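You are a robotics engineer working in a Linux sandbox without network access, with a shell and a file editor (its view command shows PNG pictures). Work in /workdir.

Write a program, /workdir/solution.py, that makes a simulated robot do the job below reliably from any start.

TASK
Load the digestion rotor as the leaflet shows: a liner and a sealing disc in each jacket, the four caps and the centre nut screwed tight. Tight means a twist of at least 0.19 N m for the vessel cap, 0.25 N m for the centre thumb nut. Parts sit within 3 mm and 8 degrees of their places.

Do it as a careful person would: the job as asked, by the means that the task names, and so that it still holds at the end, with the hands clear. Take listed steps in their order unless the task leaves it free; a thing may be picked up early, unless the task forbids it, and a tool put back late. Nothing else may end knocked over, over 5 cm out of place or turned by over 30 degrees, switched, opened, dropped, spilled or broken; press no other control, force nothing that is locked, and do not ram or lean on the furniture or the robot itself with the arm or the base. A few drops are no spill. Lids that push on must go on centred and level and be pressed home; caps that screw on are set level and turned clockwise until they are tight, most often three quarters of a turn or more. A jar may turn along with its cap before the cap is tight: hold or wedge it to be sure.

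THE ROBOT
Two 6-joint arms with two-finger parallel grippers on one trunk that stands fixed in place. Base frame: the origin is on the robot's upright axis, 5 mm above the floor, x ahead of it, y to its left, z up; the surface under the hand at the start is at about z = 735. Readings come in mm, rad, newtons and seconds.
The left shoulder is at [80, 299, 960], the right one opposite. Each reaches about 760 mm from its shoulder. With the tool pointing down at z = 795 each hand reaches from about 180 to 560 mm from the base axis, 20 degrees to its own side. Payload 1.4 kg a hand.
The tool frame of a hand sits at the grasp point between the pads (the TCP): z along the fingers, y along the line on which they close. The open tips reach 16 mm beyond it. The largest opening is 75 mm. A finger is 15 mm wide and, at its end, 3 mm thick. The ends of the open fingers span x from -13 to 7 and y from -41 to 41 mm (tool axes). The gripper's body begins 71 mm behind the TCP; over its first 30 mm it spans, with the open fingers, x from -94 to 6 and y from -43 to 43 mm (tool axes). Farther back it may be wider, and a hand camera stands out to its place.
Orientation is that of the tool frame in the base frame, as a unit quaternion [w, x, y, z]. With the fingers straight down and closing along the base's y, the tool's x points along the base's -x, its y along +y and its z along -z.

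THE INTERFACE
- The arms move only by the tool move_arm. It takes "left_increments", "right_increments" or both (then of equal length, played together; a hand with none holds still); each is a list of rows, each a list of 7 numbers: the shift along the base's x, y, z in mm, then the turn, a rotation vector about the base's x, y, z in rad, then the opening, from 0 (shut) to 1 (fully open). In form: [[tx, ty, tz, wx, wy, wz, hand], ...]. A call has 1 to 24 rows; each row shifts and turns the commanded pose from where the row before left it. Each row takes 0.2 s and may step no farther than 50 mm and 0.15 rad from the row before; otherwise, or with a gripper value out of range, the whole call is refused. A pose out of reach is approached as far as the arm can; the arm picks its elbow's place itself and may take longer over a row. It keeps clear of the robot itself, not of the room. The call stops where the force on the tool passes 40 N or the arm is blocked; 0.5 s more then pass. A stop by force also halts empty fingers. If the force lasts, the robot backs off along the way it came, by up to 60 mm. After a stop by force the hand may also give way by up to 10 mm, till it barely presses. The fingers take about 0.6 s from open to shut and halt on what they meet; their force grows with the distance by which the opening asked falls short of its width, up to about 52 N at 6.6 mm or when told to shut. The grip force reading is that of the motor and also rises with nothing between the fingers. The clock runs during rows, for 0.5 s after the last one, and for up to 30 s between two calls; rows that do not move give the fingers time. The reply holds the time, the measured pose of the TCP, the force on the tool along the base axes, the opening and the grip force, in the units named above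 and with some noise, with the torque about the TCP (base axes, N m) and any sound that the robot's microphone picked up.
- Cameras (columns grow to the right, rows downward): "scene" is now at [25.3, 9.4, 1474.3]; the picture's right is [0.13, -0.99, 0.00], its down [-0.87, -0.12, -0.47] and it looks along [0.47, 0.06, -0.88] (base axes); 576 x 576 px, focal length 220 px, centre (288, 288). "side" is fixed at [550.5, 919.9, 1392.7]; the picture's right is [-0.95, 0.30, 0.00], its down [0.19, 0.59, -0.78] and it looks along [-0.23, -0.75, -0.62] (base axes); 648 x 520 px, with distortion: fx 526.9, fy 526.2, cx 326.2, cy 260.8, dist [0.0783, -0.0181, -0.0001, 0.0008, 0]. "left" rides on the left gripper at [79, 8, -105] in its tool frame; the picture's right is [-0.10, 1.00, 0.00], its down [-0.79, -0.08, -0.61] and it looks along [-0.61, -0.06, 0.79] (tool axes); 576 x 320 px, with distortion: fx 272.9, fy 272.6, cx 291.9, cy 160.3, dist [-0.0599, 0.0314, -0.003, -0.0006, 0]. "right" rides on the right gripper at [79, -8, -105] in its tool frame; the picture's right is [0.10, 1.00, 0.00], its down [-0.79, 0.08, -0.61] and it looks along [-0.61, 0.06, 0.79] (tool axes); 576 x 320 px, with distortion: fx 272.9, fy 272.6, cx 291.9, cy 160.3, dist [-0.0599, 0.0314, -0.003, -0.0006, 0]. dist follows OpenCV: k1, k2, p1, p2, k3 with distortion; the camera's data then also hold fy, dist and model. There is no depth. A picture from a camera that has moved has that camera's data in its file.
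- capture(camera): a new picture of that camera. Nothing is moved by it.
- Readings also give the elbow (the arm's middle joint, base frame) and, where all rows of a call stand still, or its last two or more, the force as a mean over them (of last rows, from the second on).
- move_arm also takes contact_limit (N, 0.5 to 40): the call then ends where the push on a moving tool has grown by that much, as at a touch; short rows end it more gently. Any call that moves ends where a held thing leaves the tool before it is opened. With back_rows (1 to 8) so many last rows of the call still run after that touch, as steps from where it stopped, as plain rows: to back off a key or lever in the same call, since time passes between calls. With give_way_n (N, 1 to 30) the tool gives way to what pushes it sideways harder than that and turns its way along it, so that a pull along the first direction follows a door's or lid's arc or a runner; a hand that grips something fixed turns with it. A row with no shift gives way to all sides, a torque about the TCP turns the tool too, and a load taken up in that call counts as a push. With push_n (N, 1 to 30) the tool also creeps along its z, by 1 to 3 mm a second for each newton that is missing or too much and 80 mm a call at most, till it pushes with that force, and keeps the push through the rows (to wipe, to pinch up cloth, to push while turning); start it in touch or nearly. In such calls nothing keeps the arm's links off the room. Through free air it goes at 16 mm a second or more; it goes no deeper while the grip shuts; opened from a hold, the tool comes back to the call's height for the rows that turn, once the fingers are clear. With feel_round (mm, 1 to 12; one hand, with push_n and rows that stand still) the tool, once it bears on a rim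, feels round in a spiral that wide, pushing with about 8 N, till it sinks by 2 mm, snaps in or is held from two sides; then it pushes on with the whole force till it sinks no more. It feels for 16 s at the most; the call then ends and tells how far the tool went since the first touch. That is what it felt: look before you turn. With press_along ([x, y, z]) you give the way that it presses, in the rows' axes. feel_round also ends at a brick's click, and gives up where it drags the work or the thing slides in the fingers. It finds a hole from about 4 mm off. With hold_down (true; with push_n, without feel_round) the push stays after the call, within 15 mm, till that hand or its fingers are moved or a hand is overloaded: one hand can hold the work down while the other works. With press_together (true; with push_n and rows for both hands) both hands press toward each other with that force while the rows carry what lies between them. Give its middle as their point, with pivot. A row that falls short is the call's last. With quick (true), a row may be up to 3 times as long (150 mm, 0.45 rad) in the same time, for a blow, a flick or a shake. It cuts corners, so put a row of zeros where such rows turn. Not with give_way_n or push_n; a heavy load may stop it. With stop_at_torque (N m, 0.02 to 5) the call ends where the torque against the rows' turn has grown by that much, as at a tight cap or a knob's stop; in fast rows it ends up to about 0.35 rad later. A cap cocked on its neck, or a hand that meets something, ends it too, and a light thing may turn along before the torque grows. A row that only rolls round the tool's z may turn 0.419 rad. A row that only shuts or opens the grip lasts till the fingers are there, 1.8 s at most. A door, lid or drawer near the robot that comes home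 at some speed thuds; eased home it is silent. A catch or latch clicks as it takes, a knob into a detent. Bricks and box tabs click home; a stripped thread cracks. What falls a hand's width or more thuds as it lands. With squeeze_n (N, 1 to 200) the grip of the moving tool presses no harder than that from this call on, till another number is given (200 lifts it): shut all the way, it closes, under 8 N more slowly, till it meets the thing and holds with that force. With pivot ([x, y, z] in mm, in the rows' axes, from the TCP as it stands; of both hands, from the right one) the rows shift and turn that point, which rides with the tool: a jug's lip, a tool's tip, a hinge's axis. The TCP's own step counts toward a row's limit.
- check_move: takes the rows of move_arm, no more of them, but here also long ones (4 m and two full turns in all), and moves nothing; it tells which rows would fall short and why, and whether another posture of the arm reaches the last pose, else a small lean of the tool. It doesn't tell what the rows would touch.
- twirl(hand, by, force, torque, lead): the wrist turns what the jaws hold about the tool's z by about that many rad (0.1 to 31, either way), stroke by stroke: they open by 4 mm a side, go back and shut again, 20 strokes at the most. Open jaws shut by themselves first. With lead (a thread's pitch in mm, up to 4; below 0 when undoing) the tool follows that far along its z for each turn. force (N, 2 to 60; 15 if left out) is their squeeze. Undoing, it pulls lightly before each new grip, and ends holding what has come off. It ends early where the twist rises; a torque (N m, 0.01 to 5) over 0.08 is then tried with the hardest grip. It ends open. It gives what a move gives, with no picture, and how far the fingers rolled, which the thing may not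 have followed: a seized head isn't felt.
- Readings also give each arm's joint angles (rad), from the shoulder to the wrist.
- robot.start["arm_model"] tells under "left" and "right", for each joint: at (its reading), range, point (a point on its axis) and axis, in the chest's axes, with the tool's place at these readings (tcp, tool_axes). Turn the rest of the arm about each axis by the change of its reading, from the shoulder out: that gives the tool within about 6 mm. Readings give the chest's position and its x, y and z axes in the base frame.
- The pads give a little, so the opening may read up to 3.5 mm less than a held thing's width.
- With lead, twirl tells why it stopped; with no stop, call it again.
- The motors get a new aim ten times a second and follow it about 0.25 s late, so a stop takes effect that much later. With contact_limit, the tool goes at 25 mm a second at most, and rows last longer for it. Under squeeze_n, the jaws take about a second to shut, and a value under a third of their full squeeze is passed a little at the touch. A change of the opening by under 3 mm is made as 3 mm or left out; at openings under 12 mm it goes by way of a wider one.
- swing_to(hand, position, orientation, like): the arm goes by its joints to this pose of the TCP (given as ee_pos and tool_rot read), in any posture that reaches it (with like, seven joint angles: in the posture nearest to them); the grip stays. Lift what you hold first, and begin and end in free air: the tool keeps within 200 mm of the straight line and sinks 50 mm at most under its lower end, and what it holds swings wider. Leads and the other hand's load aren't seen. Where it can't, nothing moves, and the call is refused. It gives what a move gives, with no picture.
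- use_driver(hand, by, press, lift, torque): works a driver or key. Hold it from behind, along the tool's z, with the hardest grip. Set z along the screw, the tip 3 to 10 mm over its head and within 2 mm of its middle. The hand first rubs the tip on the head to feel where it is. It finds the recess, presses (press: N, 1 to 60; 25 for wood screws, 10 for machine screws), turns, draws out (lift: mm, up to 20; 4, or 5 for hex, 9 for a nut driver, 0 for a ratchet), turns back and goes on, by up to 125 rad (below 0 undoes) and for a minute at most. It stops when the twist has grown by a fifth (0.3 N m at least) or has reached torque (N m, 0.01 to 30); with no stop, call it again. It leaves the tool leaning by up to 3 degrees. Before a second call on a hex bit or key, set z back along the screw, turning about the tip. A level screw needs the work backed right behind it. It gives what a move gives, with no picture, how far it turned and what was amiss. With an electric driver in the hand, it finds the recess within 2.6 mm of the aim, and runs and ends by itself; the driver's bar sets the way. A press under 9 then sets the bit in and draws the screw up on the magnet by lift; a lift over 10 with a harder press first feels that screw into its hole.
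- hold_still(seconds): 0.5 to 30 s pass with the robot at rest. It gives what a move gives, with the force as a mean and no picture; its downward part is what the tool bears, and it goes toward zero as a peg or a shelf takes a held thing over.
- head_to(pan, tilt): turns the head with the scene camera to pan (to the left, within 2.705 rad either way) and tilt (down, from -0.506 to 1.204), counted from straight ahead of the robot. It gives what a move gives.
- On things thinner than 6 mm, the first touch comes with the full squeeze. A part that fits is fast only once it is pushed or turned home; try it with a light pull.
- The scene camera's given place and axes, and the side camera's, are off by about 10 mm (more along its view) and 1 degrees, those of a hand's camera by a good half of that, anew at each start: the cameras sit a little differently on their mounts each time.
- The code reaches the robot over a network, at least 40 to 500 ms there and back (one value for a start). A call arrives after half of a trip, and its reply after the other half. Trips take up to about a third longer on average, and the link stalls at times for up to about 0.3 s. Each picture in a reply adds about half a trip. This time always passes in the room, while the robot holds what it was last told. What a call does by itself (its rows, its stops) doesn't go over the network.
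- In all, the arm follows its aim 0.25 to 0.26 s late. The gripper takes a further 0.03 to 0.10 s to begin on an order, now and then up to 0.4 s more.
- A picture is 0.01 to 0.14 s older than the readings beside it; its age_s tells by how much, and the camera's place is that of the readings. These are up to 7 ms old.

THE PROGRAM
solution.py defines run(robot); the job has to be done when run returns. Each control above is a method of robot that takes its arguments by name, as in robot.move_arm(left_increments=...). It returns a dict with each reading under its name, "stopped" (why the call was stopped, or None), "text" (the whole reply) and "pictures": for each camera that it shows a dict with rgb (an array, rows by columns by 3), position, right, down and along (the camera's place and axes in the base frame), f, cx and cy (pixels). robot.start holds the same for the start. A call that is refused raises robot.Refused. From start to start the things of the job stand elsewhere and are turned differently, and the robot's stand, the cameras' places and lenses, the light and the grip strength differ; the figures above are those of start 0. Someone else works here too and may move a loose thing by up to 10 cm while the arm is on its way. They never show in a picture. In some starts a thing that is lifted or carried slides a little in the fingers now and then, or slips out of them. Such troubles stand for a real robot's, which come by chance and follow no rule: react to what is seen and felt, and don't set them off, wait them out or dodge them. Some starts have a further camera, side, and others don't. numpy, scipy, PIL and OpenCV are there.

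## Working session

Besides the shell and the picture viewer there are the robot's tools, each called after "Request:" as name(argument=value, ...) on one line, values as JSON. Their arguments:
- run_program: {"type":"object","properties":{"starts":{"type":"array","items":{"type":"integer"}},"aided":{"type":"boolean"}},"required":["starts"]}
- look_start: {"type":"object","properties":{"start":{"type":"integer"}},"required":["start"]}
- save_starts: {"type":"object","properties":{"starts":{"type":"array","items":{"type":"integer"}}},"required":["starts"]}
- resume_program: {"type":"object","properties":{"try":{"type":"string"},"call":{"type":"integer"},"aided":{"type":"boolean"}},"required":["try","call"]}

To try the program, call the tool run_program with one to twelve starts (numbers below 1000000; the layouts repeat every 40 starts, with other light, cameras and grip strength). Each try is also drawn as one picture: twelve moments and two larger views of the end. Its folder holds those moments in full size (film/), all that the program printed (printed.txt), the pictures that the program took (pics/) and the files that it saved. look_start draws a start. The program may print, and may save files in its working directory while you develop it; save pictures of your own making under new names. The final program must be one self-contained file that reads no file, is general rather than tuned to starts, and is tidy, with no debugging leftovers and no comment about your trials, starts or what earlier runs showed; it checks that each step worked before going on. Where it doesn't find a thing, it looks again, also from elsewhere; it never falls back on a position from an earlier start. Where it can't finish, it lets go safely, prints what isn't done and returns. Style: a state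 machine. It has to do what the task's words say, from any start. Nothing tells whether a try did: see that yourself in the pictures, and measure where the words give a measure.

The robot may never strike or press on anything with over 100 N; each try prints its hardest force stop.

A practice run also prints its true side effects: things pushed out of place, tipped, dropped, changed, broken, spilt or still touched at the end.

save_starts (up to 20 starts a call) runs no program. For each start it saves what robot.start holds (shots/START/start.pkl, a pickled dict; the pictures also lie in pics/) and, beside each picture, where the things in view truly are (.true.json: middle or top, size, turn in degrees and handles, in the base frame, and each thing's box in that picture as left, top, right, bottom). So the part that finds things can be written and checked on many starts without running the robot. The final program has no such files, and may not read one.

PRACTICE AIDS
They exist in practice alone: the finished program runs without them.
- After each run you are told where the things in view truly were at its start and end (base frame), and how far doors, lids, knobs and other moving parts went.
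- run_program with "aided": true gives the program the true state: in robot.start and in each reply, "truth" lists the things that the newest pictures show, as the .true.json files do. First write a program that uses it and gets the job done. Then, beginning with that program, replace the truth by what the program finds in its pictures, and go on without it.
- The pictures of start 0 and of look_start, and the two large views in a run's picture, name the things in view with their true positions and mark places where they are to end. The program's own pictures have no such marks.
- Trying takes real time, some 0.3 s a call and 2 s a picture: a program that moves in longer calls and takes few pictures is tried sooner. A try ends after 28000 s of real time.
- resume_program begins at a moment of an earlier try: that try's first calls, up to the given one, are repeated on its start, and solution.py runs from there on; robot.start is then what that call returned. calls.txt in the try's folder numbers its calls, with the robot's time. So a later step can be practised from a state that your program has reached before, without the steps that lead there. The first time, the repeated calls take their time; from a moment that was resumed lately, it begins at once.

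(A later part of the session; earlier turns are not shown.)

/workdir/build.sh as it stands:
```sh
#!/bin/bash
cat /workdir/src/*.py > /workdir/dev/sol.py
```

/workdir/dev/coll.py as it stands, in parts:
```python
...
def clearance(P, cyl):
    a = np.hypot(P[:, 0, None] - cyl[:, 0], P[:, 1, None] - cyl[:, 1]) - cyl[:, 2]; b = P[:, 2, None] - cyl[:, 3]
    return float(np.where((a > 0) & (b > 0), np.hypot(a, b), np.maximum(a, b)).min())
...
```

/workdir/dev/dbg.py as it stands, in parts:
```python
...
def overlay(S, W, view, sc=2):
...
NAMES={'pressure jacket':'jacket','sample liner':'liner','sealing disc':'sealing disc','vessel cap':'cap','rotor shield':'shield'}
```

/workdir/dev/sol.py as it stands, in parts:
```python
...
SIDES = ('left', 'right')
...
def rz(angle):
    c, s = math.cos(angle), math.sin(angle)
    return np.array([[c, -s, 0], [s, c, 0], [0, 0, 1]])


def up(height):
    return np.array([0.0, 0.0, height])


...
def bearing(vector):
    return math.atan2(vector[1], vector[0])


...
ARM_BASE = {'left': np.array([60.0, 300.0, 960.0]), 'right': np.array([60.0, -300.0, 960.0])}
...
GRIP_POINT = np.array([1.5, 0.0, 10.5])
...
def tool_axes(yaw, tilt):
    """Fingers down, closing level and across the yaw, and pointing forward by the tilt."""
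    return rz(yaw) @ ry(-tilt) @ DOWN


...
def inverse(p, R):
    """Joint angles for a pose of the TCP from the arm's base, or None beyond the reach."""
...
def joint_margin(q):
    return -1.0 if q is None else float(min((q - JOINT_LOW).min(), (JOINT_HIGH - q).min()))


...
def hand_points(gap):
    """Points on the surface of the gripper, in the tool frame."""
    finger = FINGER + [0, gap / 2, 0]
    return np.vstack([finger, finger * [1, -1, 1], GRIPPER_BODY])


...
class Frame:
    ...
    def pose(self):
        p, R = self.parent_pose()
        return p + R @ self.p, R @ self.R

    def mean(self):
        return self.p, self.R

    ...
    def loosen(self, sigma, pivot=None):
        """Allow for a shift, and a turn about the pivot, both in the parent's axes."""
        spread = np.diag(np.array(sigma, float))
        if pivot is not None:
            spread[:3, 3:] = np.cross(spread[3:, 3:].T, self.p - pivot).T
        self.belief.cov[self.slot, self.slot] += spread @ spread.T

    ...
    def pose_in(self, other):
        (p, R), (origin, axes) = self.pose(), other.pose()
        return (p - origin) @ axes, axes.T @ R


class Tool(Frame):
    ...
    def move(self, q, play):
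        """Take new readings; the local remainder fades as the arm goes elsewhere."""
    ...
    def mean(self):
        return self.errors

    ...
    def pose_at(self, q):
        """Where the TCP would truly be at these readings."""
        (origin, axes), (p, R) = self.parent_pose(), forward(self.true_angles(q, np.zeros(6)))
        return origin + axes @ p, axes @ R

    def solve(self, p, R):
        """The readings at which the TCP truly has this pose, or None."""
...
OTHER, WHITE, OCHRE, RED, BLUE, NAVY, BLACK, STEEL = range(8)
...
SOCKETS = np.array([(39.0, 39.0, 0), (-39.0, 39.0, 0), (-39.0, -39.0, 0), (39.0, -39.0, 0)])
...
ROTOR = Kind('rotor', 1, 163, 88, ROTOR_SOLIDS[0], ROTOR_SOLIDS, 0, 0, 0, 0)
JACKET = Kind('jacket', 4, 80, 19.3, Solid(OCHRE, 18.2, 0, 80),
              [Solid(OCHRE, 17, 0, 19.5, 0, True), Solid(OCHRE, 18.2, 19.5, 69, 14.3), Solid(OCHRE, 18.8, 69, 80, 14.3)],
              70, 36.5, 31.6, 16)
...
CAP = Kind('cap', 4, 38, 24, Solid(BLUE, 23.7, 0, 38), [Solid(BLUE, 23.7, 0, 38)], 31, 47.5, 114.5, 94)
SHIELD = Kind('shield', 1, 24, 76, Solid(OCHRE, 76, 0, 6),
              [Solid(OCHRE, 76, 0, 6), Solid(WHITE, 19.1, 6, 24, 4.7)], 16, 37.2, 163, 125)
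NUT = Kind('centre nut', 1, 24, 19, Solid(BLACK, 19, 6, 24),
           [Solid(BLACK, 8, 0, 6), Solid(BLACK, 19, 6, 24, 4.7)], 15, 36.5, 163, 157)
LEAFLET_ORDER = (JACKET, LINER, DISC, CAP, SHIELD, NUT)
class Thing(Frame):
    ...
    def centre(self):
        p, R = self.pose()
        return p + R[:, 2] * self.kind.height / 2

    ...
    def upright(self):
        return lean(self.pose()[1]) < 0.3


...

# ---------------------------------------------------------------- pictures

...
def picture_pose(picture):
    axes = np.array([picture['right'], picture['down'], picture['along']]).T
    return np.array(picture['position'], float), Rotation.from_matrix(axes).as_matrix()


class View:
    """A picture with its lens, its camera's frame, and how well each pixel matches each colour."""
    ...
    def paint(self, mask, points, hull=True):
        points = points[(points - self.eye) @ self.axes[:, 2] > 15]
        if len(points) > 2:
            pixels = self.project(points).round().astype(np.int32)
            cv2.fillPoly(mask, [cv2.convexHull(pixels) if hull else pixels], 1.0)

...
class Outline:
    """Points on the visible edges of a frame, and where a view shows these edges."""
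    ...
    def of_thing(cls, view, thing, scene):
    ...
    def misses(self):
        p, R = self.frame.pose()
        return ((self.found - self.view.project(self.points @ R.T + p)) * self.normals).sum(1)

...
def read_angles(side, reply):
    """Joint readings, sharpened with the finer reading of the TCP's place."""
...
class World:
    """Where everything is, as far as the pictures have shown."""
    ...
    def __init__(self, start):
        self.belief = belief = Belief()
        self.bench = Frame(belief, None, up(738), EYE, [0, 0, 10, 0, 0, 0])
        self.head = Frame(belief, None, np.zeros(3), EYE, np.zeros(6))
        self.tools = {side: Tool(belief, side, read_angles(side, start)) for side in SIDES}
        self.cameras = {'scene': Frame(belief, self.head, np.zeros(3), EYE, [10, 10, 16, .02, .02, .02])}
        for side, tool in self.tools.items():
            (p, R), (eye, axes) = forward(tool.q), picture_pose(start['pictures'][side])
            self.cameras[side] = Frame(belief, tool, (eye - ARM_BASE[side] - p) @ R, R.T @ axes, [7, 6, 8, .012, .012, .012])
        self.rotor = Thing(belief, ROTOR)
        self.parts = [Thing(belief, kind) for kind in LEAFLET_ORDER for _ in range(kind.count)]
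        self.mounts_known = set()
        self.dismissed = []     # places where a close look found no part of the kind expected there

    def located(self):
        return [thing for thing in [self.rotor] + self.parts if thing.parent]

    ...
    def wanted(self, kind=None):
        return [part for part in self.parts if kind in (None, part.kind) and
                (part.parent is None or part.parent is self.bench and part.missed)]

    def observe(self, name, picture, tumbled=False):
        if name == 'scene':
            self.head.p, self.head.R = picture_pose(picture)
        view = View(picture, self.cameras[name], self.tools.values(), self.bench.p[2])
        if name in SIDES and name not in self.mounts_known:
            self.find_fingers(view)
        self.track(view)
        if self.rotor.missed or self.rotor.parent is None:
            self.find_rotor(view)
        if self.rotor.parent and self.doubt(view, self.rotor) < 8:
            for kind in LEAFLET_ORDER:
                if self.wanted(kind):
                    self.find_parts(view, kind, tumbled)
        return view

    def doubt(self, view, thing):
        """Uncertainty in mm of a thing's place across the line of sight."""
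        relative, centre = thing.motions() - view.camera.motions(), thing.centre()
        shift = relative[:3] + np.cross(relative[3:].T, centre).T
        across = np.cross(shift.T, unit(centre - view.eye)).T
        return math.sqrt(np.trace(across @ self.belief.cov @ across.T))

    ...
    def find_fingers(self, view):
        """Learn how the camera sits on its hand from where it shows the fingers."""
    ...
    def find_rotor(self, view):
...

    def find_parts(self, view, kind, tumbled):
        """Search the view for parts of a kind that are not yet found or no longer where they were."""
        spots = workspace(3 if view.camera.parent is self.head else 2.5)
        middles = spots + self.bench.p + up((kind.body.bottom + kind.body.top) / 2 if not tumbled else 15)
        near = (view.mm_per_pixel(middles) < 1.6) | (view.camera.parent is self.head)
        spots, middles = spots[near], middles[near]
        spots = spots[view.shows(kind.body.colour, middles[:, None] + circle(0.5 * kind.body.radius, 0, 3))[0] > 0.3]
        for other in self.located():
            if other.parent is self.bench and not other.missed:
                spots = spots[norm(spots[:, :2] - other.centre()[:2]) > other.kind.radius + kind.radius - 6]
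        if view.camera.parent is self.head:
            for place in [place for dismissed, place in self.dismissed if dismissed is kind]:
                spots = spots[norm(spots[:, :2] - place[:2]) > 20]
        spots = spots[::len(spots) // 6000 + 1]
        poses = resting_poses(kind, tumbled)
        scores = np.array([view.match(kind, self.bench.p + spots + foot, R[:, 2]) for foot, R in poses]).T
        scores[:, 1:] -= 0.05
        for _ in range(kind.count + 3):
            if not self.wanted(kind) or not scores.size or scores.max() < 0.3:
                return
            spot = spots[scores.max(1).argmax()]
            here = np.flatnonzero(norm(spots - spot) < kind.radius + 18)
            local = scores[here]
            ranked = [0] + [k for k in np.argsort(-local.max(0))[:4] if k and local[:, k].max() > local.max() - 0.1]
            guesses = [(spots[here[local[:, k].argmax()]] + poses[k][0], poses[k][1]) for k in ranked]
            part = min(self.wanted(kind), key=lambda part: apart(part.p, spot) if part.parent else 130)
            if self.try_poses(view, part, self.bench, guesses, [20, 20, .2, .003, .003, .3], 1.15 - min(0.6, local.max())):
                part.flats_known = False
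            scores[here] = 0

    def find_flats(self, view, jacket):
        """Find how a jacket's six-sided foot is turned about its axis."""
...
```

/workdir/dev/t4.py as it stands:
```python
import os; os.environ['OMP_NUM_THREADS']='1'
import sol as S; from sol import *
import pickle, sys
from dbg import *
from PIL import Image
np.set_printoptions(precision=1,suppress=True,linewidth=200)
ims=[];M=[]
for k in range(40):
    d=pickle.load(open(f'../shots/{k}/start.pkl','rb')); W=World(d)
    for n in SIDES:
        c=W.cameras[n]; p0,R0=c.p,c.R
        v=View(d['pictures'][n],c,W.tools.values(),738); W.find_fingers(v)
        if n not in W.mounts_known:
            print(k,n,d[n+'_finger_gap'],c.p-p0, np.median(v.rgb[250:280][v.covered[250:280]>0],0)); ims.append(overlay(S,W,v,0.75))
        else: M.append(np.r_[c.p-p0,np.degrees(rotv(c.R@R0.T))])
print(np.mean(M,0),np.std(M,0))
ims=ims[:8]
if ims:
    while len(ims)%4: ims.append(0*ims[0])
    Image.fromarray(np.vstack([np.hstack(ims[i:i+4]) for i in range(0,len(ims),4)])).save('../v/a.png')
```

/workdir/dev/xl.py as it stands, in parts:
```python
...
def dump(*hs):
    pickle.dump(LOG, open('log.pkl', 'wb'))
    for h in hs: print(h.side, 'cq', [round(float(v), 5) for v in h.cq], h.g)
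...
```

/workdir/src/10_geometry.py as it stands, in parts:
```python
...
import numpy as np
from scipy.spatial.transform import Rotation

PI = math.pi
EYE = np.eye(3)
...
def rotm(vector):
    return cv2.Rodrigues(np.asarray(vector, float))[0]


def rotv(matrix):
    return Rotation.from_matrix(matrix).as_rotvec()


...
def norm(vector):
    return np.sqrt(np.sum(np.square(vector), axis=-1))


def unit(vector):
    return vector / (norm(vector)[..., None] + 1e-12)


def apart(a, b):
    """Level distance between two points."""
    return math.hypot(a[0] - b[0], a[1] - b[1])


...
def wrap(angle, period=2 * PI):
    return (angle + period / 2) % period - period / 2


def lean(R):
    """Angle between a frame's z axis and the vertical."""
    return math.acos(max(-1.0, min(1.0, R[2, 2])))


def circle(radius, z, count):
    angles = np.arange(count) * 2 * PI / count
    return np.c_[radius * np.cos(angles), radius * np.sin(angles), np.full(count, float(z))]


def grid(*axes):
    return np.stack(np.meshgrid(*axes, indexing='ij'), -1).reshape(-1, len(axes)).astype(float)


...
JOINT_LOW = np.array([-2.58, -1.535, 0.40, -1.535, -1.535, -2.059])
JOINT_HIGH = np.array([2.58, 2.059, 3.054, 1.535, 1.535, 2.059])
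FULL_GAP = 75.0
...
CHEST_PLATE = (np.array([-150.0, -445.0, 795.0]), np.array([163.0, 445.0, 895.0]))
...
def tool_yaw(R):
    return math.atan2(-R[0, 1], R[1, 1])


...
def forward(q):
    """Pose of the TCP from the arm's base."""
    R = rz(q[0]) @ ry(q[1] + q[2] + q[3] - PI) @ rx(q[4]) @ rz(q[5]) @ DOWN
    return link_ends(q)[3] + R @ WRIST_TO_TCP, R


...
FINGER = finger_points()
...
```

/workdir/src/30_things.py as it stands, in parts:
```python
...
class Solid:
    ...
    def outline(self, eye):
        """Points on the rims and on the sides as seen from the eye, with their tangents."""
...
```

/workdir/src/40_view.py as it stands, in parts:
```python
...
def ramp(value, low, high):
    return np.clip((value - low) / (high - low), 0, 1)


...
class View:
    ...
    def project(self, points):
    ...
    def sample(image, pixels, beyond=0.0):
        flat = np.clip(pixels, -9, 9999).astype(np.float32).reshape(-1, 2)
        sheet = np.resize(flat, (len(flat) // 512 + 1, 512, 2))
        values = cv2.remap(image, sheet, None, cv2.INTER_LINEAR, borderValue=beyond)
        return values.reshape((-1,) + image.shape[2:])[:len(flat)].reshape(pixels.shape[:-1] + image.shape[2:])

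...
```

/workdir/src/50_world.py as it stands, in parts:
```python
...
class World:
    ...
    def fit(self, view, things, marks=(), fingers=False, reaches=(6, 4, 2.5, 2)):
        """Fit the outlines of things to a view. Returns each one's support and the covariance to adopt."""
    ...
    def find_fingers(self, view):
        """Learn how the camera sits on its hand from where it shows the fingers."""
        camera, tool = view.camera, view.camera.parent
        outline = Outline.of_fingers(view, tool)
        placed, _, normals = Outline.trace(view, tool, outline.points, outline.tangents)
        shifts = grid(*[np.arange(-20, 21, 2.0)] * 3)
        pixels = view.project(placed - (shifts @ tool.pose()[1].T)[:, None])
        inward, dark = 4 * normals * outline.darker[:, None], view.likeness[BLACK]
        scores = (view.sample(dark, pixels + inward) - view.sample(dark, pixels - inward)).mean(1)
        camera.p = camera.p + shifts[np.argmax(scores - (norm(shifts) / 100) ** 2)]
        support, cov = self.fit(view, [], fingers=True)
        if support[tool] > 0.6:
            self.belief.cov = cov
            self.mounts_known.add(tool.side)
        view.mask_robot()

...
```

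View /workdir/v/a.png

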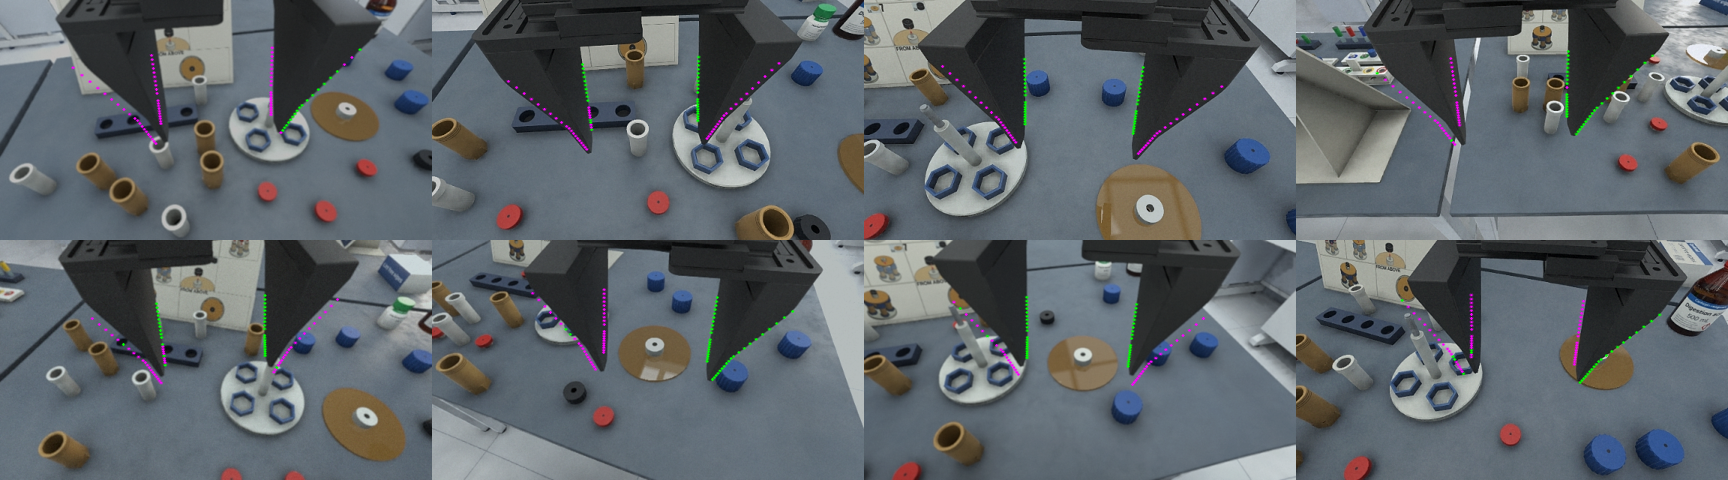

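```bash
cd /workdir; python3 - <<'EOF'
p='src/50_world.py'; s=open(p).read()
a=s.index("        shifts = grid(*[np.arange(-20"); b=s.index("        if support[tool] > 0.6")
s=s[:a]+'''        dark = ramp(view.rgb.max(2), 105, 65)
        for step, margin in ((2.5, 7), (0.7, 3)):
            shifts = step * grid(*[np.arange(-8, 9)] * 3)
            pixels = view.project(placed - (shifts @ tool.pose()[1].T)[:, None])
            inward = margin * normals * outline.darker[:, None]
            scores = (view.sample(dark, pixels + inward) - view.sample(dark, pixels - inward)).mean(1)
            camera.p = camera.p + shifts[np.argmax(scores - (norm(shifts) / 200) ** 2)]
            view.eye, view.axes = camera.pose()
        support, cov = self.fit(view, [], fingers=True, reaches=(8, 6, 4, 3, 2))
'''+s[b:]
open(p,'w').write(s)
EOF
./build.sh; cd dev; python3 t4.py
```

```text
[-0.4  0.1  0.3  0.   0.1  0. ] [4.9 3.9 5.3 0.3 0.3 0.2]
```

```bash
cd /workdir; cat > dev/t5.py <<'EOF'
import os; os.environ['OMP_NUM_THREADS']='1'
from sol import *
import pickle
from coll import clearance
LAY=pickle.load(open('lay.pkl','rb'))
TILTS=np.arange(-0.1,1.21,0.1); PH=np.arange(0,360,5)
TAB={}
for name,h,gap,nb in (('j',16+72,44,(19,96)),('l',37+68,42,(19,106)),('d',100+14.5,40,(19,114.5)),('c',86.5+32,55,(24,125))):
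    T=np.zeros((len(TILTS),len(PH)))
    for i,t in enumerate(TILTS):
        P=(hand_points(gap)-GRIP_POINT)@tool_axes(0,t).T+up(h)
        for j,ph in enumerate(PH):
            c=rz(math.radians(ph)); cyl=np.array([[*(c@[55,0,0])[:2],10,125],[*(c@[55,0,0])[:2],4.4,163]]+[[*(c@v)[:2],*nb] for v in ([55,55,0],[55,-55,0],[110,0,0])])
            T[i,j]=clearance(P,cyl)
    TAB[name]=(h,T)
    if name in 'jc':
        print(name,'     ',*['%3d'%p for p in PH[:37:2]])
        for i,t in enumerate(TILTS): print('  %5.1f'%t,*['%3d'%v for v in T[i,:37:2]])
for k,L in LAY.items():
    row=[]
    for s in SOCKETS:
        S=L['rotor']+rz(L['yaw'])@s+up(L['z']); b=bearing(-rz(L['yaw'])@s); txt=''
        for name,(h,T) in TAB.items():
            if name in 'd': continue
            best=-99; stroke=0
            for side in SIDES:
                for i,t in enumerate(TILTS):
                    ok=np.zeros(len(PH),bool)
                    for j,ph in enumerate(PH):
                        if T[i,j]<-3: continue
                        R=tool_axes(b-math.radians(ph),t)
                        ok[j]=all(joint_margin(inverse(S+up(z)-R@GRIP_POINT-ARM_BASE[side],R))>0.06 for z in (h,{'j':150,'l':178,'c':160}[name]))
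                    if ok.any(): best=max(best,T[i][ok].max())
                    g=np.tile(ok&(T[i]>3),2); n=0
                    for v in g: n=n+1 if v else 0; stroke=max(stroke,n)
            txt+='%3d'%best+(':%3d'%(5*stroke) if name=='c' else '')
        row.append(txt)
    print('%2d'%k,'%4d %4d'%tuple(L['rotor'][:2]),' |'.join(row))
EOF
cd dev; time python3 t5.py
```

```text
j         0  10  20  30  40  50  60  70  80  90 100 110 120 130 140 150 160 170 180
   -0.1  -2  -2  -5  -8  -8  -4  -2   0   3   3   7  11  17  23  27  28  30  33  37
    0.0   1   1  -4  -9  -9  -4  -1   0   3   3   3   8  13  20  26  28  29  32  36
    0.1   7   4  -1  -5  -5  -4  -2   0   2   3   3   3  10  16  22  27  28  31  35
    0.2  13   8   0  -3  -2  -4  -2   0   2   3   2   0   3  10  16  22  26  29  30
    0.3  19   9   0  -3  -2  -3  -2   0   2   3   2   0  -3   2   8  14  18  21  21
    0.4  19  10   0  -2  -2  -2   0   2   2   3   2   0  -3  -2   1   6  10  12  12
    0.5  22  14   7   4   0  -1   0   3   4   3   2   0  -2  -2  -2   0   1   3   4
    0.6  28  21  15  11   6   0   2   4   5   4   3   0  -3  -3  -2  -2  -2  -3  -3
    0.7  33  29  24  19  14   7   4   6   7   5   3   0  -3  -6  -2  -2  -2  -2  -2
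    0.8  34  32  30  26  20  15  10   8   8   7   4   0  -2  -8  -6  -2  -2  -2  -1
    0.9  36  33  31  29  24  19  15  12  10   8   6   2  -2  -7  -8  -7  -3  -2  -1
    1.0  37  34  32  30  26  22  18  14  11  10   7   3  -2  -7  -7  -8  -4  -3  -2
    1.1  37  34  32  30  26  22  20  13   8   6   7   4  -1  -7  -7  -8  -5  -3  -4
    1.2  37  34  33  30  26  23  20  13   5   2   3   5   0  -7  -7  -8  -5  -3  -4
c         0  10  20  30  40  50  60  70  80  90 100 110 120 130 140 150 160 170 180
   -0.1   7   7   5  -3  -2  -2  -2   2   4   4   7  11  15  18  18  19  21  25  30
    0.0  10  10   5  -3  -1  -3   0   1   4   4   4  10  15  18  18  18  20  24  29
    0.1  13  12   5  -1  -1  -2   0   1   4   4   4   6  13  18  18  18  20  23  28
    0.2  15  14   6  -1  -1  -3   0   3   4   5   4   2   8  16  18  17  19  22  26
    0.3  18  16   9   3   1  -2   1   3   5   5   4   0   3  11  17  16  17  20  25
    0.4  21  18  14   9   5  -1   2   5   5   5   4   0  -1   6  12  16  16  19  23
    0.5  23  19  18  15   9   3   3   5   6   6   4   1  -3   0   6  11  15  17  21
    0.6  24  21  19  19  15   8   5   6   7   7   4   1  -3  -2   1   5  12  15  16
    0.7  26  23  20  20  19  14   9   8   8   7   5   1  -3  -2  -2   0   7  11  11
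    0.8  27  23  21  20  19  17  13   9   9   8   6   1  -2  -2  -2  -2   5   5   5
    0.9  28  24  22  20  20  17  12   9   8   9   6   1  -2  -1  -3  -2   6   4   2
    1.0  29  25  22  21  20  16  11   7   6   7   7   3  -2  -2  -1  -2   6  -1  -2
    1.1  29  25  23  21  20  16  11   5   3   4   6   3  -2  -2  -2  -2   5  -1  -3
    1.2  29  26  23  22  20  16  11   3   0   1   3   3  -1  -2  -2  -2   3  -3  -5
 0  435   67  37 38 29:190 | 37 38 30:175 | 33 34 26:125 | 36 37 29:160
 1  457  -74  37 38 30:165 | 37 38 29:200 | 36 34 28:150 | 28 28 25:115
 2  484  -71  37 38 30:160 | 37 38 29:195 | 31 30 25: 85 | 26 26 23: 95
 3  483  137  26 27 25:115 | 35 34 28: 95 | 37 38 29:190 | 37 38 30:145
 4  443    0  37 38 29:185 | 37 38 30:190 | 33 34 23:100 | 28 28 23: 95
 5  439   35  29 28 25:115 | 37 37 30:145 | 37 38 29:205 | 37 38 30:190
 6  431  -50  37 38 30:185 | 37 38 29:205 | 37 38 30:145 | 30 28 26:125
 7  419   -1  35 32 28:115 | 36 33 28:110 | 37 38 30:200 | 37 38 30:200
 8  545  -53  26 25 19: 70 | 24 25 19: 65 | 37 38 29:150 | 37 38 29:170
 9  417   15  37 38 29:200 | 37 38 30:195 | 37 34 29:115 | 36 35 29:150
10  425   46  37 38 29:185 | 37 38 30:190 | 37 35 27:120 | 35 34 28:165
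11  573  -25  37 38 29:140 | 37 38 29:150 | 26 26 20: 75 | 20 19 11: 50
12  481   92  26 25 25:105 | 35 32 26: 85 | 37 38 29:195 | 37 38 30:150
13  456  113  30 34 26:125 | 37 37 30:155 | 37 38 29:195 | 37 38 30:150
14  436  158  37 38 29:200 | 37 38 30:145 | 35 34 28:215 | 37 38 30:155
15  505   87  26 26 23: 85 | 28 26 23: 75 | 37 38 29:180 | 37 38 30:150
16  455  -34  37 38 29:180 | 37 38 29:200 | 37 35 30:100 | 26 26 23:105
17  415  147  36 37 29:215 | 37 38 30:160 | 37 38 29:190 | 37 38 30:155
18  458  116  32 34 26:130 | 36 37 29:165 | 37 38 29:185 | 37 38 30:155
19  468  126  30 27 25:120 | 36 34 28:155 | 37 38 29:190 | 37 38 30:150
20  479   17  37 38 29:180 | 37 38 30:180 | 32 32 22: 90 | 26 26 21: 75
21  389  -15  37 38 30:205 | 37 38 30:205 | 37 38 30:145 | 37 37 30:140
22  444  -47  37 38 29:175 | 37 38 29:200 | 37 38 30:140 | 26 27 25:115
23  536  159  21 21 21: 75 | 24 25 21: 70 | 37 38 29:175 | 37 38 30:130
24  427   17  37 38 29:190 | 37 38 30:190 | 33 34 25:105 | 30 28 26: 95
25  521   39  37 38 29:165 | 37 38 29:155 | 30 30 22: 85 | 23 22 16: 60
26  479   96  30 28 25:105 | 31 31 26: 85 | 37 38 29:185 | 37 38 30:150
27  429    7  32 32 25:105 | 35 32 26: 95 | 37 38 29:200 | 37 38 30:195
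28  503  -30  37 38 29:165 | 37 38 29:180 | 28 26 21: 80 | 28 28 21: 80
29  437   54  30 28 25:125 | 37 37 30:145 | 37 38 29:205 | 37 38 30:185
30  449  143  35 34 28:135 | 37 37 29:165 | 37 38 29:185 | 37 38 30:150
31  479  155  37 38 29:195 | 37 38 30:140 | 30 27 25:120 | 36 37 29:155
32  445  -88  37 38 30:170 | 37 38 29:205 | 37 38 30:145 | 30 34 26:135
33  526  -34  26 26 20: 75 | 26 25 20: 70 | 37 38 29:150 | 37 38 29:170
34  500  -65  37 38 29:155 | 37 38 29:190 | 32 32 22: 90 | 23 23 23: 90
35  508 -120  37 38 30:140 | 37 38 29:190 | 30 30 25: 85 | 23 23 23: 95
36  495  219  30 27 26:115 | 35 34 28:165 | 37 38 29:180 | 37 38 30:130
37  424  -52  37 38 30:180 | 37 38 29:205 | 37 37 30:145 | 30 30 26:125
38  526  253  30 27 25: 85 | 37 38 29:175 | 37 38 30:135 | 21 26 25: 95
39  450 -121  37 38 30:155 | 37 38 29:200 | 37 38 30:155 | 30 34 26:135
real	0m20.496s
user	0m20.431s
sys	0m0.032s
```

```bash
cd /workdir; cat > src/60_plan.py <<'EOF'
# ---------------------------------------------------------------- keeping clear

class Clutter:
    """Whatever else stands on the bench, as far as a view from the head shows it."""
    STEP, CORNER, SHAPE = 8.0, np.array([60.0, -960.0, 0.0]), (120, 240, 44)

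    def __init__(self, world, view):
        self.bench = world.bench
        smooth = cv2.GaussianBlur(view.rgb, (0, 0), 1.0) + 6
        light, warmth = smooth[..., 1], np.log(smooth[..., 0] / smooth[..., 2])
        known = view.hidden.copy()
        for thing in world.located():
            p, R = thing.pose()
            rims = [circle(solid.radius + 10, z, 12) + solid.at for solid in thing.kind.solids
                    for z in (solid.bottom - 4, solid.top + 4)]
            view.paint(known, np.vstack(rims) @ R.T + p)
        other = ((light < 78) | (light > 172) | (abs(warmth + 0.19) > 0.17)) & (known < 0.5)
        floor = (light > 150) & (warmth < 0.04)
        heights = np.arange(self.SHAPE[2]) * self.STEP
        cells = self.CORNER + self.bench.p + self.STEP * grid(*map(np.arange, self.SHAPE[:2]), [0])
        standing = np.flatnonzero(view.sample(other.astype(np.float32), view.project(cells)) > 0.5)
        pixels = view.project(cells[standing, None] + heights[:, None] * up(1))
        filled = np.where(heights < 100, view.sample(other.astype(np.float32), pixels, 1.0),
                          view.sample((other & ~floor).astype(np.float32), pixels, 1.0)) > 0.5
        solid = np.zeros((len(cells), len(heights)), bool)
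        solid[standing] = (np.cumsum(~filled, 1) <= heights / 60) & filled
        solid = ndimage.binary_opening(solid.reshape(self.SHAPE), np.ones((2, 2, 1)))
        self.field = self.STEP * (ndimage.distance_transform_edt(~solid) - ndimage.distance_transform_edt(solid))

    def distances(self, points):
        cells = np.clip(np.rint((points - self.bench.p - self.CORNER) / self.STEP), 0, np.array(self.SHAPE) - 1)
        return self.field[tuple(cells.astype(int).T)]


class Obstacles:
    """The things as upright columns, with the bench, the robot's chest plate and the clutter."""

    def __init__(self, world, without=()):
        self.bench_z, self.clutter = world.bench.p[2], world.clutter
        columns = [(0, 0, 60, 1500)]
        for thing in world.located():
            if thing in without or isinstance(thing.parent, Tool):
                continue
            (p, R), kind = thing.pose(), thing.kind
            if kind in (ROTOR, SHIELD):
                columns += [(*(p + R @ solid.at)[:2], solid.radius, p[2] + solid.top) for solid in kind.solids]
            else:
                shares = (0.5,) if abs(R[2, 2]) > 0.98 else (0.2, 0.5, 0.8)
                top = thing.centre()[2] + abs(R[2, 2]) * kind.height / 2 + norm(R[:2, 2]) * kind.radius
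                columns += [(*(p + R[:, 2] * kind.height * share)[:2], kind.radius, top) for share in shares]
        self.columns = np.array(columns, float)

    def clearance(self, points):
        """Distance from the nearest of the points to the nearest thing, up to 60 mm."""
        low, high = points.min(0), points.max(0)
        x, y, radius, top = self.columns.T
        near = (np.hypot(x - np.clip(x, low[0], high[0]), y - np.clip(y, low[1], high[1])) < radius + 60) & (top + 60 > low[2])
        least = 60.0
        if low[0] < CHEST_PLATE[1][0] + 60:
            least = min(least, np.maximum(CHEST_PLATE[0] - points, points - CHEST_PLATE[1]).max(1).min())
        if near.any():
            points = points[points[:, 2] < top[near].max() + 60]
            beside = np.hypot(points[:, :1] - x[near], points[:, 1:2] - y[near]) - radius[near]
            above = points[:, 2:] - top[near]
            least = min(least, np.where((beside > 0) & (above > 0), np.hypot(beside, above), np.maximum(beside, above)).min())
        return float(least)

    def room(self, points):
        """Distances to the things, the bench and the clutter."""
        return np.array([self.clearance(points), points[:, 2].min() - self.bench_z,
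                         self.clutter.distances(points).min() if self.clutter else 60.0])


def carried_points(part):
    """Points on a held part, in the tool frame."""
    rims = [circle(solid.radius, z, 24 if solid.radius > 40 else 10) for solid in part.kind.solids
            for z in np.linspace(solid.bottom, solid.top, 2 + int((solid.top - solid.bottom) / 15))]
    rims += [circle(radius, 0, 16) for radius in np.arange(12, part.kind.radius - 15, 16)]
    return np.vstack(rims) @ part.R.T + part.p


def between(a, b, shift, turn):
    """Joint angles from a to b, without a, in steps that move the TCP no more than this."""
    poses = [forward(q) for q in np.linspace(a, b, 7)]
    pace = max(max(norm(p1 - p0) / shift, norm(rotv(R1 @ R0.T)) / turn) for (p0, R0), (p1, R1) in zip(poses, poses[1:]))
    count = max(1, math.ceil(max(6 * pace, abs(b - a).max() / (2 * turn))))
    return list(np.linspace(a, b, count + 1)[1:])


def route(tool, goal, shape, obstacles):
    """Corners, in joint angles, of a way to the goal that keeps the hand and its load clear."""
    start, margin = tool.q, np.array([30.0, 30.0, 20.0])

    def place(q):
        p, R = tool.pose_at(q)
        return shape @ R.T + p

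    def raised(q, height):
        p, R = tool.pose_at(q)
        rise = max(0.0, obstacles.bench_z + height - p[2])
        straight = tool.solve(p + up(rise), R)
        if joint_margin(straight) > 0.05 and abs(straight - q).max() < 0.8:
            return straight
        return q - np.eye(6)[1] * rise / max(300.0, apart(p, ARM_BASE[tool.side]))

    ends = [(place(q), obstacles.room(place(q))) for q in (start, goal)]

    def shortfall(corners, enough):
        worst = 0.0
        for a, b in zip([start] + corners, corners):
            for q in between(a, b, 14, 0.12):
                points = place(q)
                needed = np.min([margin] + [room - 3 + 0.15 * norm(points[0] - end[0]) for end, room in ends], 0)
                worst = max(worst, ((needed - obstacles.room(points)) * [1, 1, 0.4]).max())
                if worst >= enough:
                    return worst
        return worst

    ways = [[goal]] + [[raised(start, height), raised(goal, height), goal] for height in range(110, 400, 35)]
    chance = np.random.default_rng(0)
    for height in np.tile([180, 240, 300], 8):
        a, b = raised(start, height), raised(goal, height)
        detour = (a + b) / 2 + [0, -0.2, 0.2, 0, 0, 0] + chance.normal(0, 0.2, 6)
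        ways.append([a, np.clip(detour, JOINT_LOW + 0.1, JOINT_HIGH - 0.1), b, goal])
    best, least = None, math.inf
    for corners in ways:
        lacking = shortfall(corners, least)
        if lacking < least:
            best, least = corners, lacking
        if least < 3:
            break
    return best


# ---------------------------------------------------------------- choosing grasps

YAW_STEP = PI / 24
YAWS = np.arange(48) * YAW_STEP
TILTS = np.arange(0.0, 1.15, 0.1)
LOOK_RISE = 50.0

Plan = namedtuple('Plan', 'cost part side tilt yaw seat spot')


def pick_gap(kind):
    return kind.width + 20


def release_gap(kind):
    return kind.width + 9


def posture_cost(tool, p, R, shape, obstacles, rise):
    """How awkward it is to come straight down by the rise to this pose; infinite if it cannot be done."""
    q = tool.solve(p, R)
    if joint_margin(q) < 0.03:
        return math.inf
    higher = tool.solve(p + up(rise), R)
    margin = min(joint_margin(q), joint_margin(higher))
    if margin < 0.03:
        return math.inf
    points = shape @ R.T + p
    things, bench, clutter = obstacles.room(points)
    least = min(things, points[2 * len(FINGER):, 2].min() - obstacles.bench_z + 4)
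    if least < 2.5 or bench < 0:
        return math.inf
    return (max(0, 16 - least) / 5) ** 2 + min(12, (max(0, 16 - clutter) / 8) ** 2) + \
        (max(0, 0.25 - margin) / 0.12) ** 2 + 0.5 * q[4] ** 4 + 0.15 * q[5] ** 2


def posture_costs(world, point, gap, obstacles, rise):
    """The cost of holding an upright part at a point, by hand, tilt and yaw."""
    costs, shape = np.full((2, len(TILTS), len(YAWS)), math.inf), hand_points(gap)
    for s, t, y in np.ndindex(costs.shape):
        offset = point - ARM_BASE[SIDES[s]]
        if norm(offset[:2]) < 490 + 290 * TILTS[t] and abs(wrap(YAWS[y] - bearing(offset))) < 2.4:
            R = tool_axes(YAWS[y], TILTS[t])
            costs[s, t, y] = posture_cost(world.tools[SIDES[s]], point - R @ GRIP_POINT, R, shape, obstacles, rise)
    return costs + 2 * (TILTS[:, None] - 0.45) ** 2


def best_pair(taking, putting, turn=None):
    """Cheapest hand, tilt and yaw to take a part by; turn is what it must be turned by, up to sixths of a turn."""
    if turn is None:
        later = putting.min(2, keepdims=True)
    else:
        first, sixth = math.floor(turn / YAW_STEP), len(YAWS) // 6
        putting = np.maximum(putting, np.roll(putting, -1, 2))
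        later = np.min([np.roll(putting, -first - sixth * k, 2) for k in range(6)], 0)
    total = taking + later
    s, t, y = np.unravel_index(total.argmin(), total.shape)
    return total.min(), SIDES[s], TILTS[t], YAWS[y]


def free_spots(world, part, count):
    """A few places of the bench, well apart and best first, where the part may be set down."""
    spots = grid(np.arange(250, 560, 15), np.arange(-480, 481, 15), [world.bench.p[2]])
    x, y, radius, _ = Obstacles(world, [part]).columns.T
    space = np.minimum((np.hypot(spots[:, :1] - x, spots[:, 1:2] - y) - radius).min(1), world.clutter.distances(spots))
    space = space - part.kind.radius
    merit = np.where(space > 25, np.minimum(space, 70) - 0.1 * np.hypot(spots[:, 0] - 350, spots[:, 1]), -math.inf)
    chosen = []
    while len(chosen) < count and merit.max() > -math.inf:
        chosen.append(spots[merit.argmax()])
        merit[norm(spots - chosen[-1]) < 90] = -math.inf
    return chosen


def longest_run(flags):
    """First index and length of the longest run of true flags round a circle."""
    best, length = (0, 0), 0
    for index, flag in enumerate(np.tile(flags, 2)):
        length = length + 1 if flag else 0
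        if length > best[1]:
            best = (index - length + 1, length)
    return best


def viewing_angles(world, side, target, skew=0.0, tilt=0.3):
    """Joint angles at which a hand's camera looks at a point, past the fingertips, from a safe distance."""
    tool, camera, obstacles = world.tools[side], world.cameras[side], Obstacles(world)
    sight, shape = np.array([-0.36, 0.0, 0.93]), hand_points(FULL_GAP)
    for distance in (260, 300, 350, 410):
        for share in (1, 0.5, 0):
            for more in (0, 0.2, -0.2, 0.4, -0.4):
                R = tool_axes(bearing(target - ARM_BASE[side]) + share * skew, tilt + more)
                p = target - R @ (distance * sight + camera.p)
                q = tool.solve(p, R)
                if joint_margin(q) > 0.08 and (obstacles.room(shape @ R.T + p) > [45, 100, 30]).all():
                    return q
    return None


EOF
cat > src/70_arm.py <<'EOF'
# ---------------------------------------------------------------- moving

class Stopped(Exception):
    """A move ended early."""


class Arm:
    """Moves one arm along joint angles, aiming ahead of each joint by what its friction holds back."""

    def __init__(self, robot, world, side):
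        self.robot, self.world, self.side, self.tool = robot, world, side, world.tools[side]
        self.given_mount = world.cameras[side].mean()
        self.rest = np.array([0.9 if side == 'left' else -0.9, -0.1, 1.6, 1.3, 0.0, 0.0])
        self.command, self.aim, self.heading = self.tool.q, self.tool.q, np.zeros(6)
        self.friction = np.array([5, 14, 8, 9, 10, 7]) * 1e-3
        self.command_doubt = np.full(6, 0.004 ** 2)
        self.gap = FULL_GAP
        self.reply = robot.start

    def held(self):
        return next((part for part in self.world.parts if part.parent is self.tool), None)

    def read(self, q):
        self.tool.move(q, np.tanh((self.command - q) / 0.002))

    def send(self, commands, gaps=None, **options):
        gaps = gaps or [self.gap] * len(commands)
        for first in range(0, len(commands), 24):
            rows, (p, R) = [], forward(self.command)
            for command, gap in zip(commands[first:first + 24], gaps[first:]):
                p1, R1 = forward(command)
                rows.append([float(value) for value in (*(p1 - p), *rotv(R1 @ R.T), gap / FULL_GAP)])
                p, R = p1, R1
            self.reply = self.robot.move_arm(**{self.side + '_increments': rows}, **options)
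            q, stopped = read_angles(self.side, self.reply), self.reply['stopped']
            self.command, self.gap = q if stopped else command, gap
            self.tool.gap = self.reply[self.side + '_finger_gap']
            self.read(q)
            if stopped:
                self.aim, self.heading, self.command_doubt = q, np.zeros(6), np.full(6, 0.015 ** 2)
                raise Stopped(stopped)

    def follow(self, path, free=True, gaps=None, **options):
        """Go through the joint angles, a row each. In free air, learn from where the joints come to rest."""
        commands, last, turned_at = [], self.tool.q, self.tool.q
        for q in path:
            moved = abs(q - last) > 0.001
            heading = np.where(moved, np.sign(q - last), self.heading)
            turned_at = np.where(heading != self.heading, last, turned_at)
            self.heading, last = heading, np.where(moved, q, last)
            commands.append(q + self.friction * heading)
        speed = abs(np.diff([self.tool.q] + list(path), axis=0)[-2:]).max(0)
        self.aim = path[-1]
        self.send(commands, gaps, **options)
        if free:
            driven = abs(self.aim - turned_at) > 0.001
            error = np.clip(self.aim - self.tool.q, -0.03, 0.03) * driven
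            noise = 0.0012 ** 2 + (0.06 * speed) ** 2
            self.command_doubt = self.command_doubt + 0.0008 ** 2
            total = self.command_doubt + noise
            self.friction = np.clip(self.friction + 0.0006 ** 2 / total * error * self.heading, 0.001, 0.03)
            self.command = self.command - self.command_doubt / total * error
            self.command_doubt = np.where(driven, self.command_doubt * noise / total, self.command_doubt)

    def travel(self, goal):
        """Go to joint angles through free air."""
        held = self.held()
        shape = hand_points(max(self.gap, self.tool.gap))[::2]
        shape = np.vstack([shape, carried_points(held)]) if held else shape
        corners = route(self.tool, goal, shape, Obstacles(self.world))
        path = [self.tool.q]
        for corner in corners:
            path += between(path[-1], corner, 34, 0.11)
        path[-1:] = [(path[-2] + 2 * goal) / 3, goal]
        self.follow(self.spaced(path[1:]))

    def spaced(self, path, shift=36.0, turn=0.115):
        """The path with further rows wherever a step is too long."""
        rows = []
        for a, b in zip([self.command - self.friction * self.heading] + path, path):
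            rows += between(a, b, shift, turn)
        return rows

    def line(self, p, R, step, start=None):
        """Joint angles along a straight line from the present aim."""
        p0, R0 = start or self.tool.pose_at(self.aim)
        turn = rotv(R @ R0.T)
        count = max(1, math.ceil(max(norm(p - p0) / step, norm(turn) * 150 / step)))
        path = [self.tool.solve(p0 + (p - p0) * share, rotm(turn * share) @ R0) for share in np.arange(1, count + 1) / count]
        return [q for q in path if joint_margin(q) > 0]

    def glide(self, *legs, free=True):
        """Go along straight lines; each leg is a place, its axes and the length of a row."""
        path, start = [], None
        for p, R, step in legs:
            path, start = path + self.line(p, R, step, start), (p, R)
        if path:
            self.follow(self.spaced(path), free)

    def rise(self, height, step=12.0):
        p, R = self.tool.pose_at(self.tool.q)
        self.aim = self.tool.q
        self.glide((p + up(min(height, 10)), R, 5), (p + up(height), R, step))

    def settle(self, p, R, point, tolerance):
        """Correct until a point of the tool frame is where this pose would put it."""
        for _ in range(3):
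            at, axes = self.tool.pose()
            if norm((at + axes @ point - p - R @ point) * [1, 1, 0.6]) < tolerance:
                return
            goal = self.tool.solve(p, R)
            if joint_margin(goal) <= 0:
                return
            ahead = goal - self.tool.q - self.tool.errors[2] * self.tool.play
            self.follow(self.spaced([goal - self.tool.errors[2] * np.where(abs(ahead) > 0.001, np.sign(ahead), self.tool.play)]))

    def grip(self, gap):
        self.send([self.command], [gap])
        self.command_doubt = self.command_doubt + 0.002 ** 2

    def park(self):
        if abs(self.tool.q - self.rest).max() > 0.1:
            self.travel(self.rest)

    def look(self, tumbled=False):
        picture = self.robot.capture(camera=self.side)['pictures'][self.side]
        eye, axes = picture_pose(picture)
        R = axes @ self.given_mount[1].T
        q = inverse(eye - R @ self.given_mount[0] - ARM_BASE[self.side], R)
        if q is not None and abs(q - self.tool.q).max() < 0.05:
            self.read(q)
        return self.world.observe(self.side, picture, tumbled)


EOF
cat > src/80_job.py <<'EOF'
# ---------------------------------------------------------------- the job

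# A place for one part: the thing that takes it, and the foot of the seated part in that thing's frame.
Seat = namedtuple('Seat', 'kind base foot')
Thread = namedtuple('Thread', 'pitch length torque')
THREADS = {CAP.name: Thread(2.5, 7.5, 0.19), NUT.name: Thread(1.25, 7.6, 0.25)}


class Job:
    """The state machine: each state is a method that returns the next state."""

    def __init__(self, robot):
        self.robot, self.world = robot, World(robot.start)
        self.arms = {side: Arm(robot, self.world, side) for side in SIDES}
        self.arm = self.arms['left']
        self.plan = None
        self.tight = set()
        self.attempts = 0

    def run(self):
        state = self.survey
        while state:
            try:
                state = state()
            except Stopped as stop:
                print('A move ended early:', stop)
                state = self.recover

    # ---- helpers

    def use(self, side):
        if side != self.arm.side:
            self.arm.park()
        self.arm = self.arms[side]
        return self.arm

    def overview(self, tumbled=False):
        for arm in self.arms.values():
            arm.park()
        return self.world.observe('scene', self.robot.capture(camera='scene')['pictures']['scene'], tumbled)

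    def look_at(self, side, target, skew=0.0, tilt=0.3, tumbled=False):
        q = viewing_angles(self.world, side, target, skew, tilt)
        if q is None:
            return None
        arm = self.use(side)
        arm.gap = FULL_GAP
        arm.travel(q)
        return arm.look(tumbled)

    def seated(self, kind, base=None):
        return [part for part in self.world.parts
                if part.kind is kind and isinstance(part.parent, Thing) and base in (None, part.parent)]

    def open_seats(self, kind):
        rotor = self.world.rotor
        if kind is JACKET:
            return [Seat(kind, rotor, socket + up(kind.seat)) for socket in SOCKETS
                    if all(apart(socket, jacket.p) > 20 for jacket in self.seated(JACKET))]
        bases, floor = ([rotor], 0) if kind.count == 1 else (self.seated(JACKET), JACKET.seat)
        return [Seat(kind, base, up(kind.seat - floor)) for base in bases if not self.seated(kind, base)]

    def stack(self, seat):
        """The things that a part is put onto, which the fingers may come close to."""
        if seat.base is self.world.rotor:
            return [] if seat.kind is JACKET else [self.world.rotor]
        return [seat.base] + [part for part in self.world.parts if part.parent is seat.base]

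    @staticmethod
    def place_of(seat):
        p, R = seat.base.pose()
        return p + R @ seat.foot

    def make_plan(self, parts, seats):
        """The cheapest way to bring one of the parts to one of the seats, if need be by way of the bench."""
        world, kind = self.world, parts[0].kind
        taking = [posture_costs(world, part.pose()[0] + up(kind.grip), pick_gap(kind), Obstacles(world, [part]), LOOK_RISE)
                  for part in parts]
        putting = [posture_costs(world, self.place_of(seat) + up(kind.grip), release_gap(kind),
                                 Obstacles(world, self.stack(seat)), kind.entry - kind.seat + 25) for seat in seats]
        plans = []
        for part, take in zip(parts, taking):
            turn = bearing(world.rotor.R[:, 0]) - bearing(part.R[:, 0]) if part.flats_known else None
            for seat, put in zip(seats, putting):
                cost, side, tilt, yaw = best_pair(take, put, turn)
                plans.append(Plan(cost + 0.5 * (side != self.arm.side), part, side, tilt, yaw, seat, None))
        if min(plan.cost for plan in plans) > 7:
            part, take = min(zip(parts, taking), key=lambda pair: pair[1].min())
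            for spot in free_spots(world, part, 5):
                relay = posture_costs(world, spot + up(kind.grip), pick_gap(kind), Obstacles(world, [part]), LOOK_RISE)
                cost, side, tilt, yaw = best_pair(take, relay)
                onward = min(40, *[best_pair(relay, put)[0] for put in putting])
                plans.append(Plan(cost + onward + 4, part, side, tilt, yaw, None, spot))
        return min(plans, key=lambda plan: plan.cost)

    def holding_pose(self, foot, yaw):
        """The pose of the tool, at this yaw, that holds its part upright with the foot there."""
        part = self.arm.held()
        R = tool_axes(0, self.plan.tilt)
        swing = np.cross(R @ part.R[:, 2], up(1))
        R = rz(yaw) @ rotm(unit(swing) * lean(R @ part.R)) @ R
        return foot - R @ part.p, R

    def matching_yaw(self, yaw):
        """The nearest yaw of the tool at which a held jacket's flats match the sockets'."""
        part = self.arm.held()
        if part.kind is not JACKET or not self.plan.seat:
            return yaw
        flats = self.holding_pose(np.zeros(3), yaw)[1] @ part.R[:, 0]
        return yaw + wrap(bearing(self.world.rotor.R[:, 0]) - bearing(flats), PI / 3)

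    def best_holding_yaw(self, foot, obstacles, rise):
        shape = hand_points(release_gap(self.arm.held().kind))
        yaws = {round(wrap(self.matching_yaw(yaw)), 4) for yaw in YAWS}
        cost, yaw = min((posture_cost(self.arm.tool, *self.holding_pose(foot, yaw), shape, obstacles, rise), yaw)
                        for yaw in yaws)
        return yaw if cost < math.inf else None

    def foot_height(self):
        return self.arm.held().pose()[0][2]

    def touched_rotor(self, jacket=None):
        self.world.rotor.loosen([.5, .5, 0, 0, 0, .01])
        if jacket is not self.world.rotor:
            jacket.loosen([.7, .7, 0, 0, 0, .03])

    # ---- states

    def survey(self):
        """Find everything from above, then learn each arm's errors by looking at the rotor."""
        world = self.world
        for side in SIDES:
            world.find_fingers(world.view(side, self.robot.start['pictures'][side]))
        view = self.overview()
        world.clutter = Clutter(world, view)
        for side in ('right', 'left'):
            for skew, tilt in ((0, 0.3), (0.7, 0.5), (-0.7, 0.5)):
                self.look_at(side, world.rotor.pose()[0] + up(30), skew, tilt)
        return self.choose

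    def choose(self):
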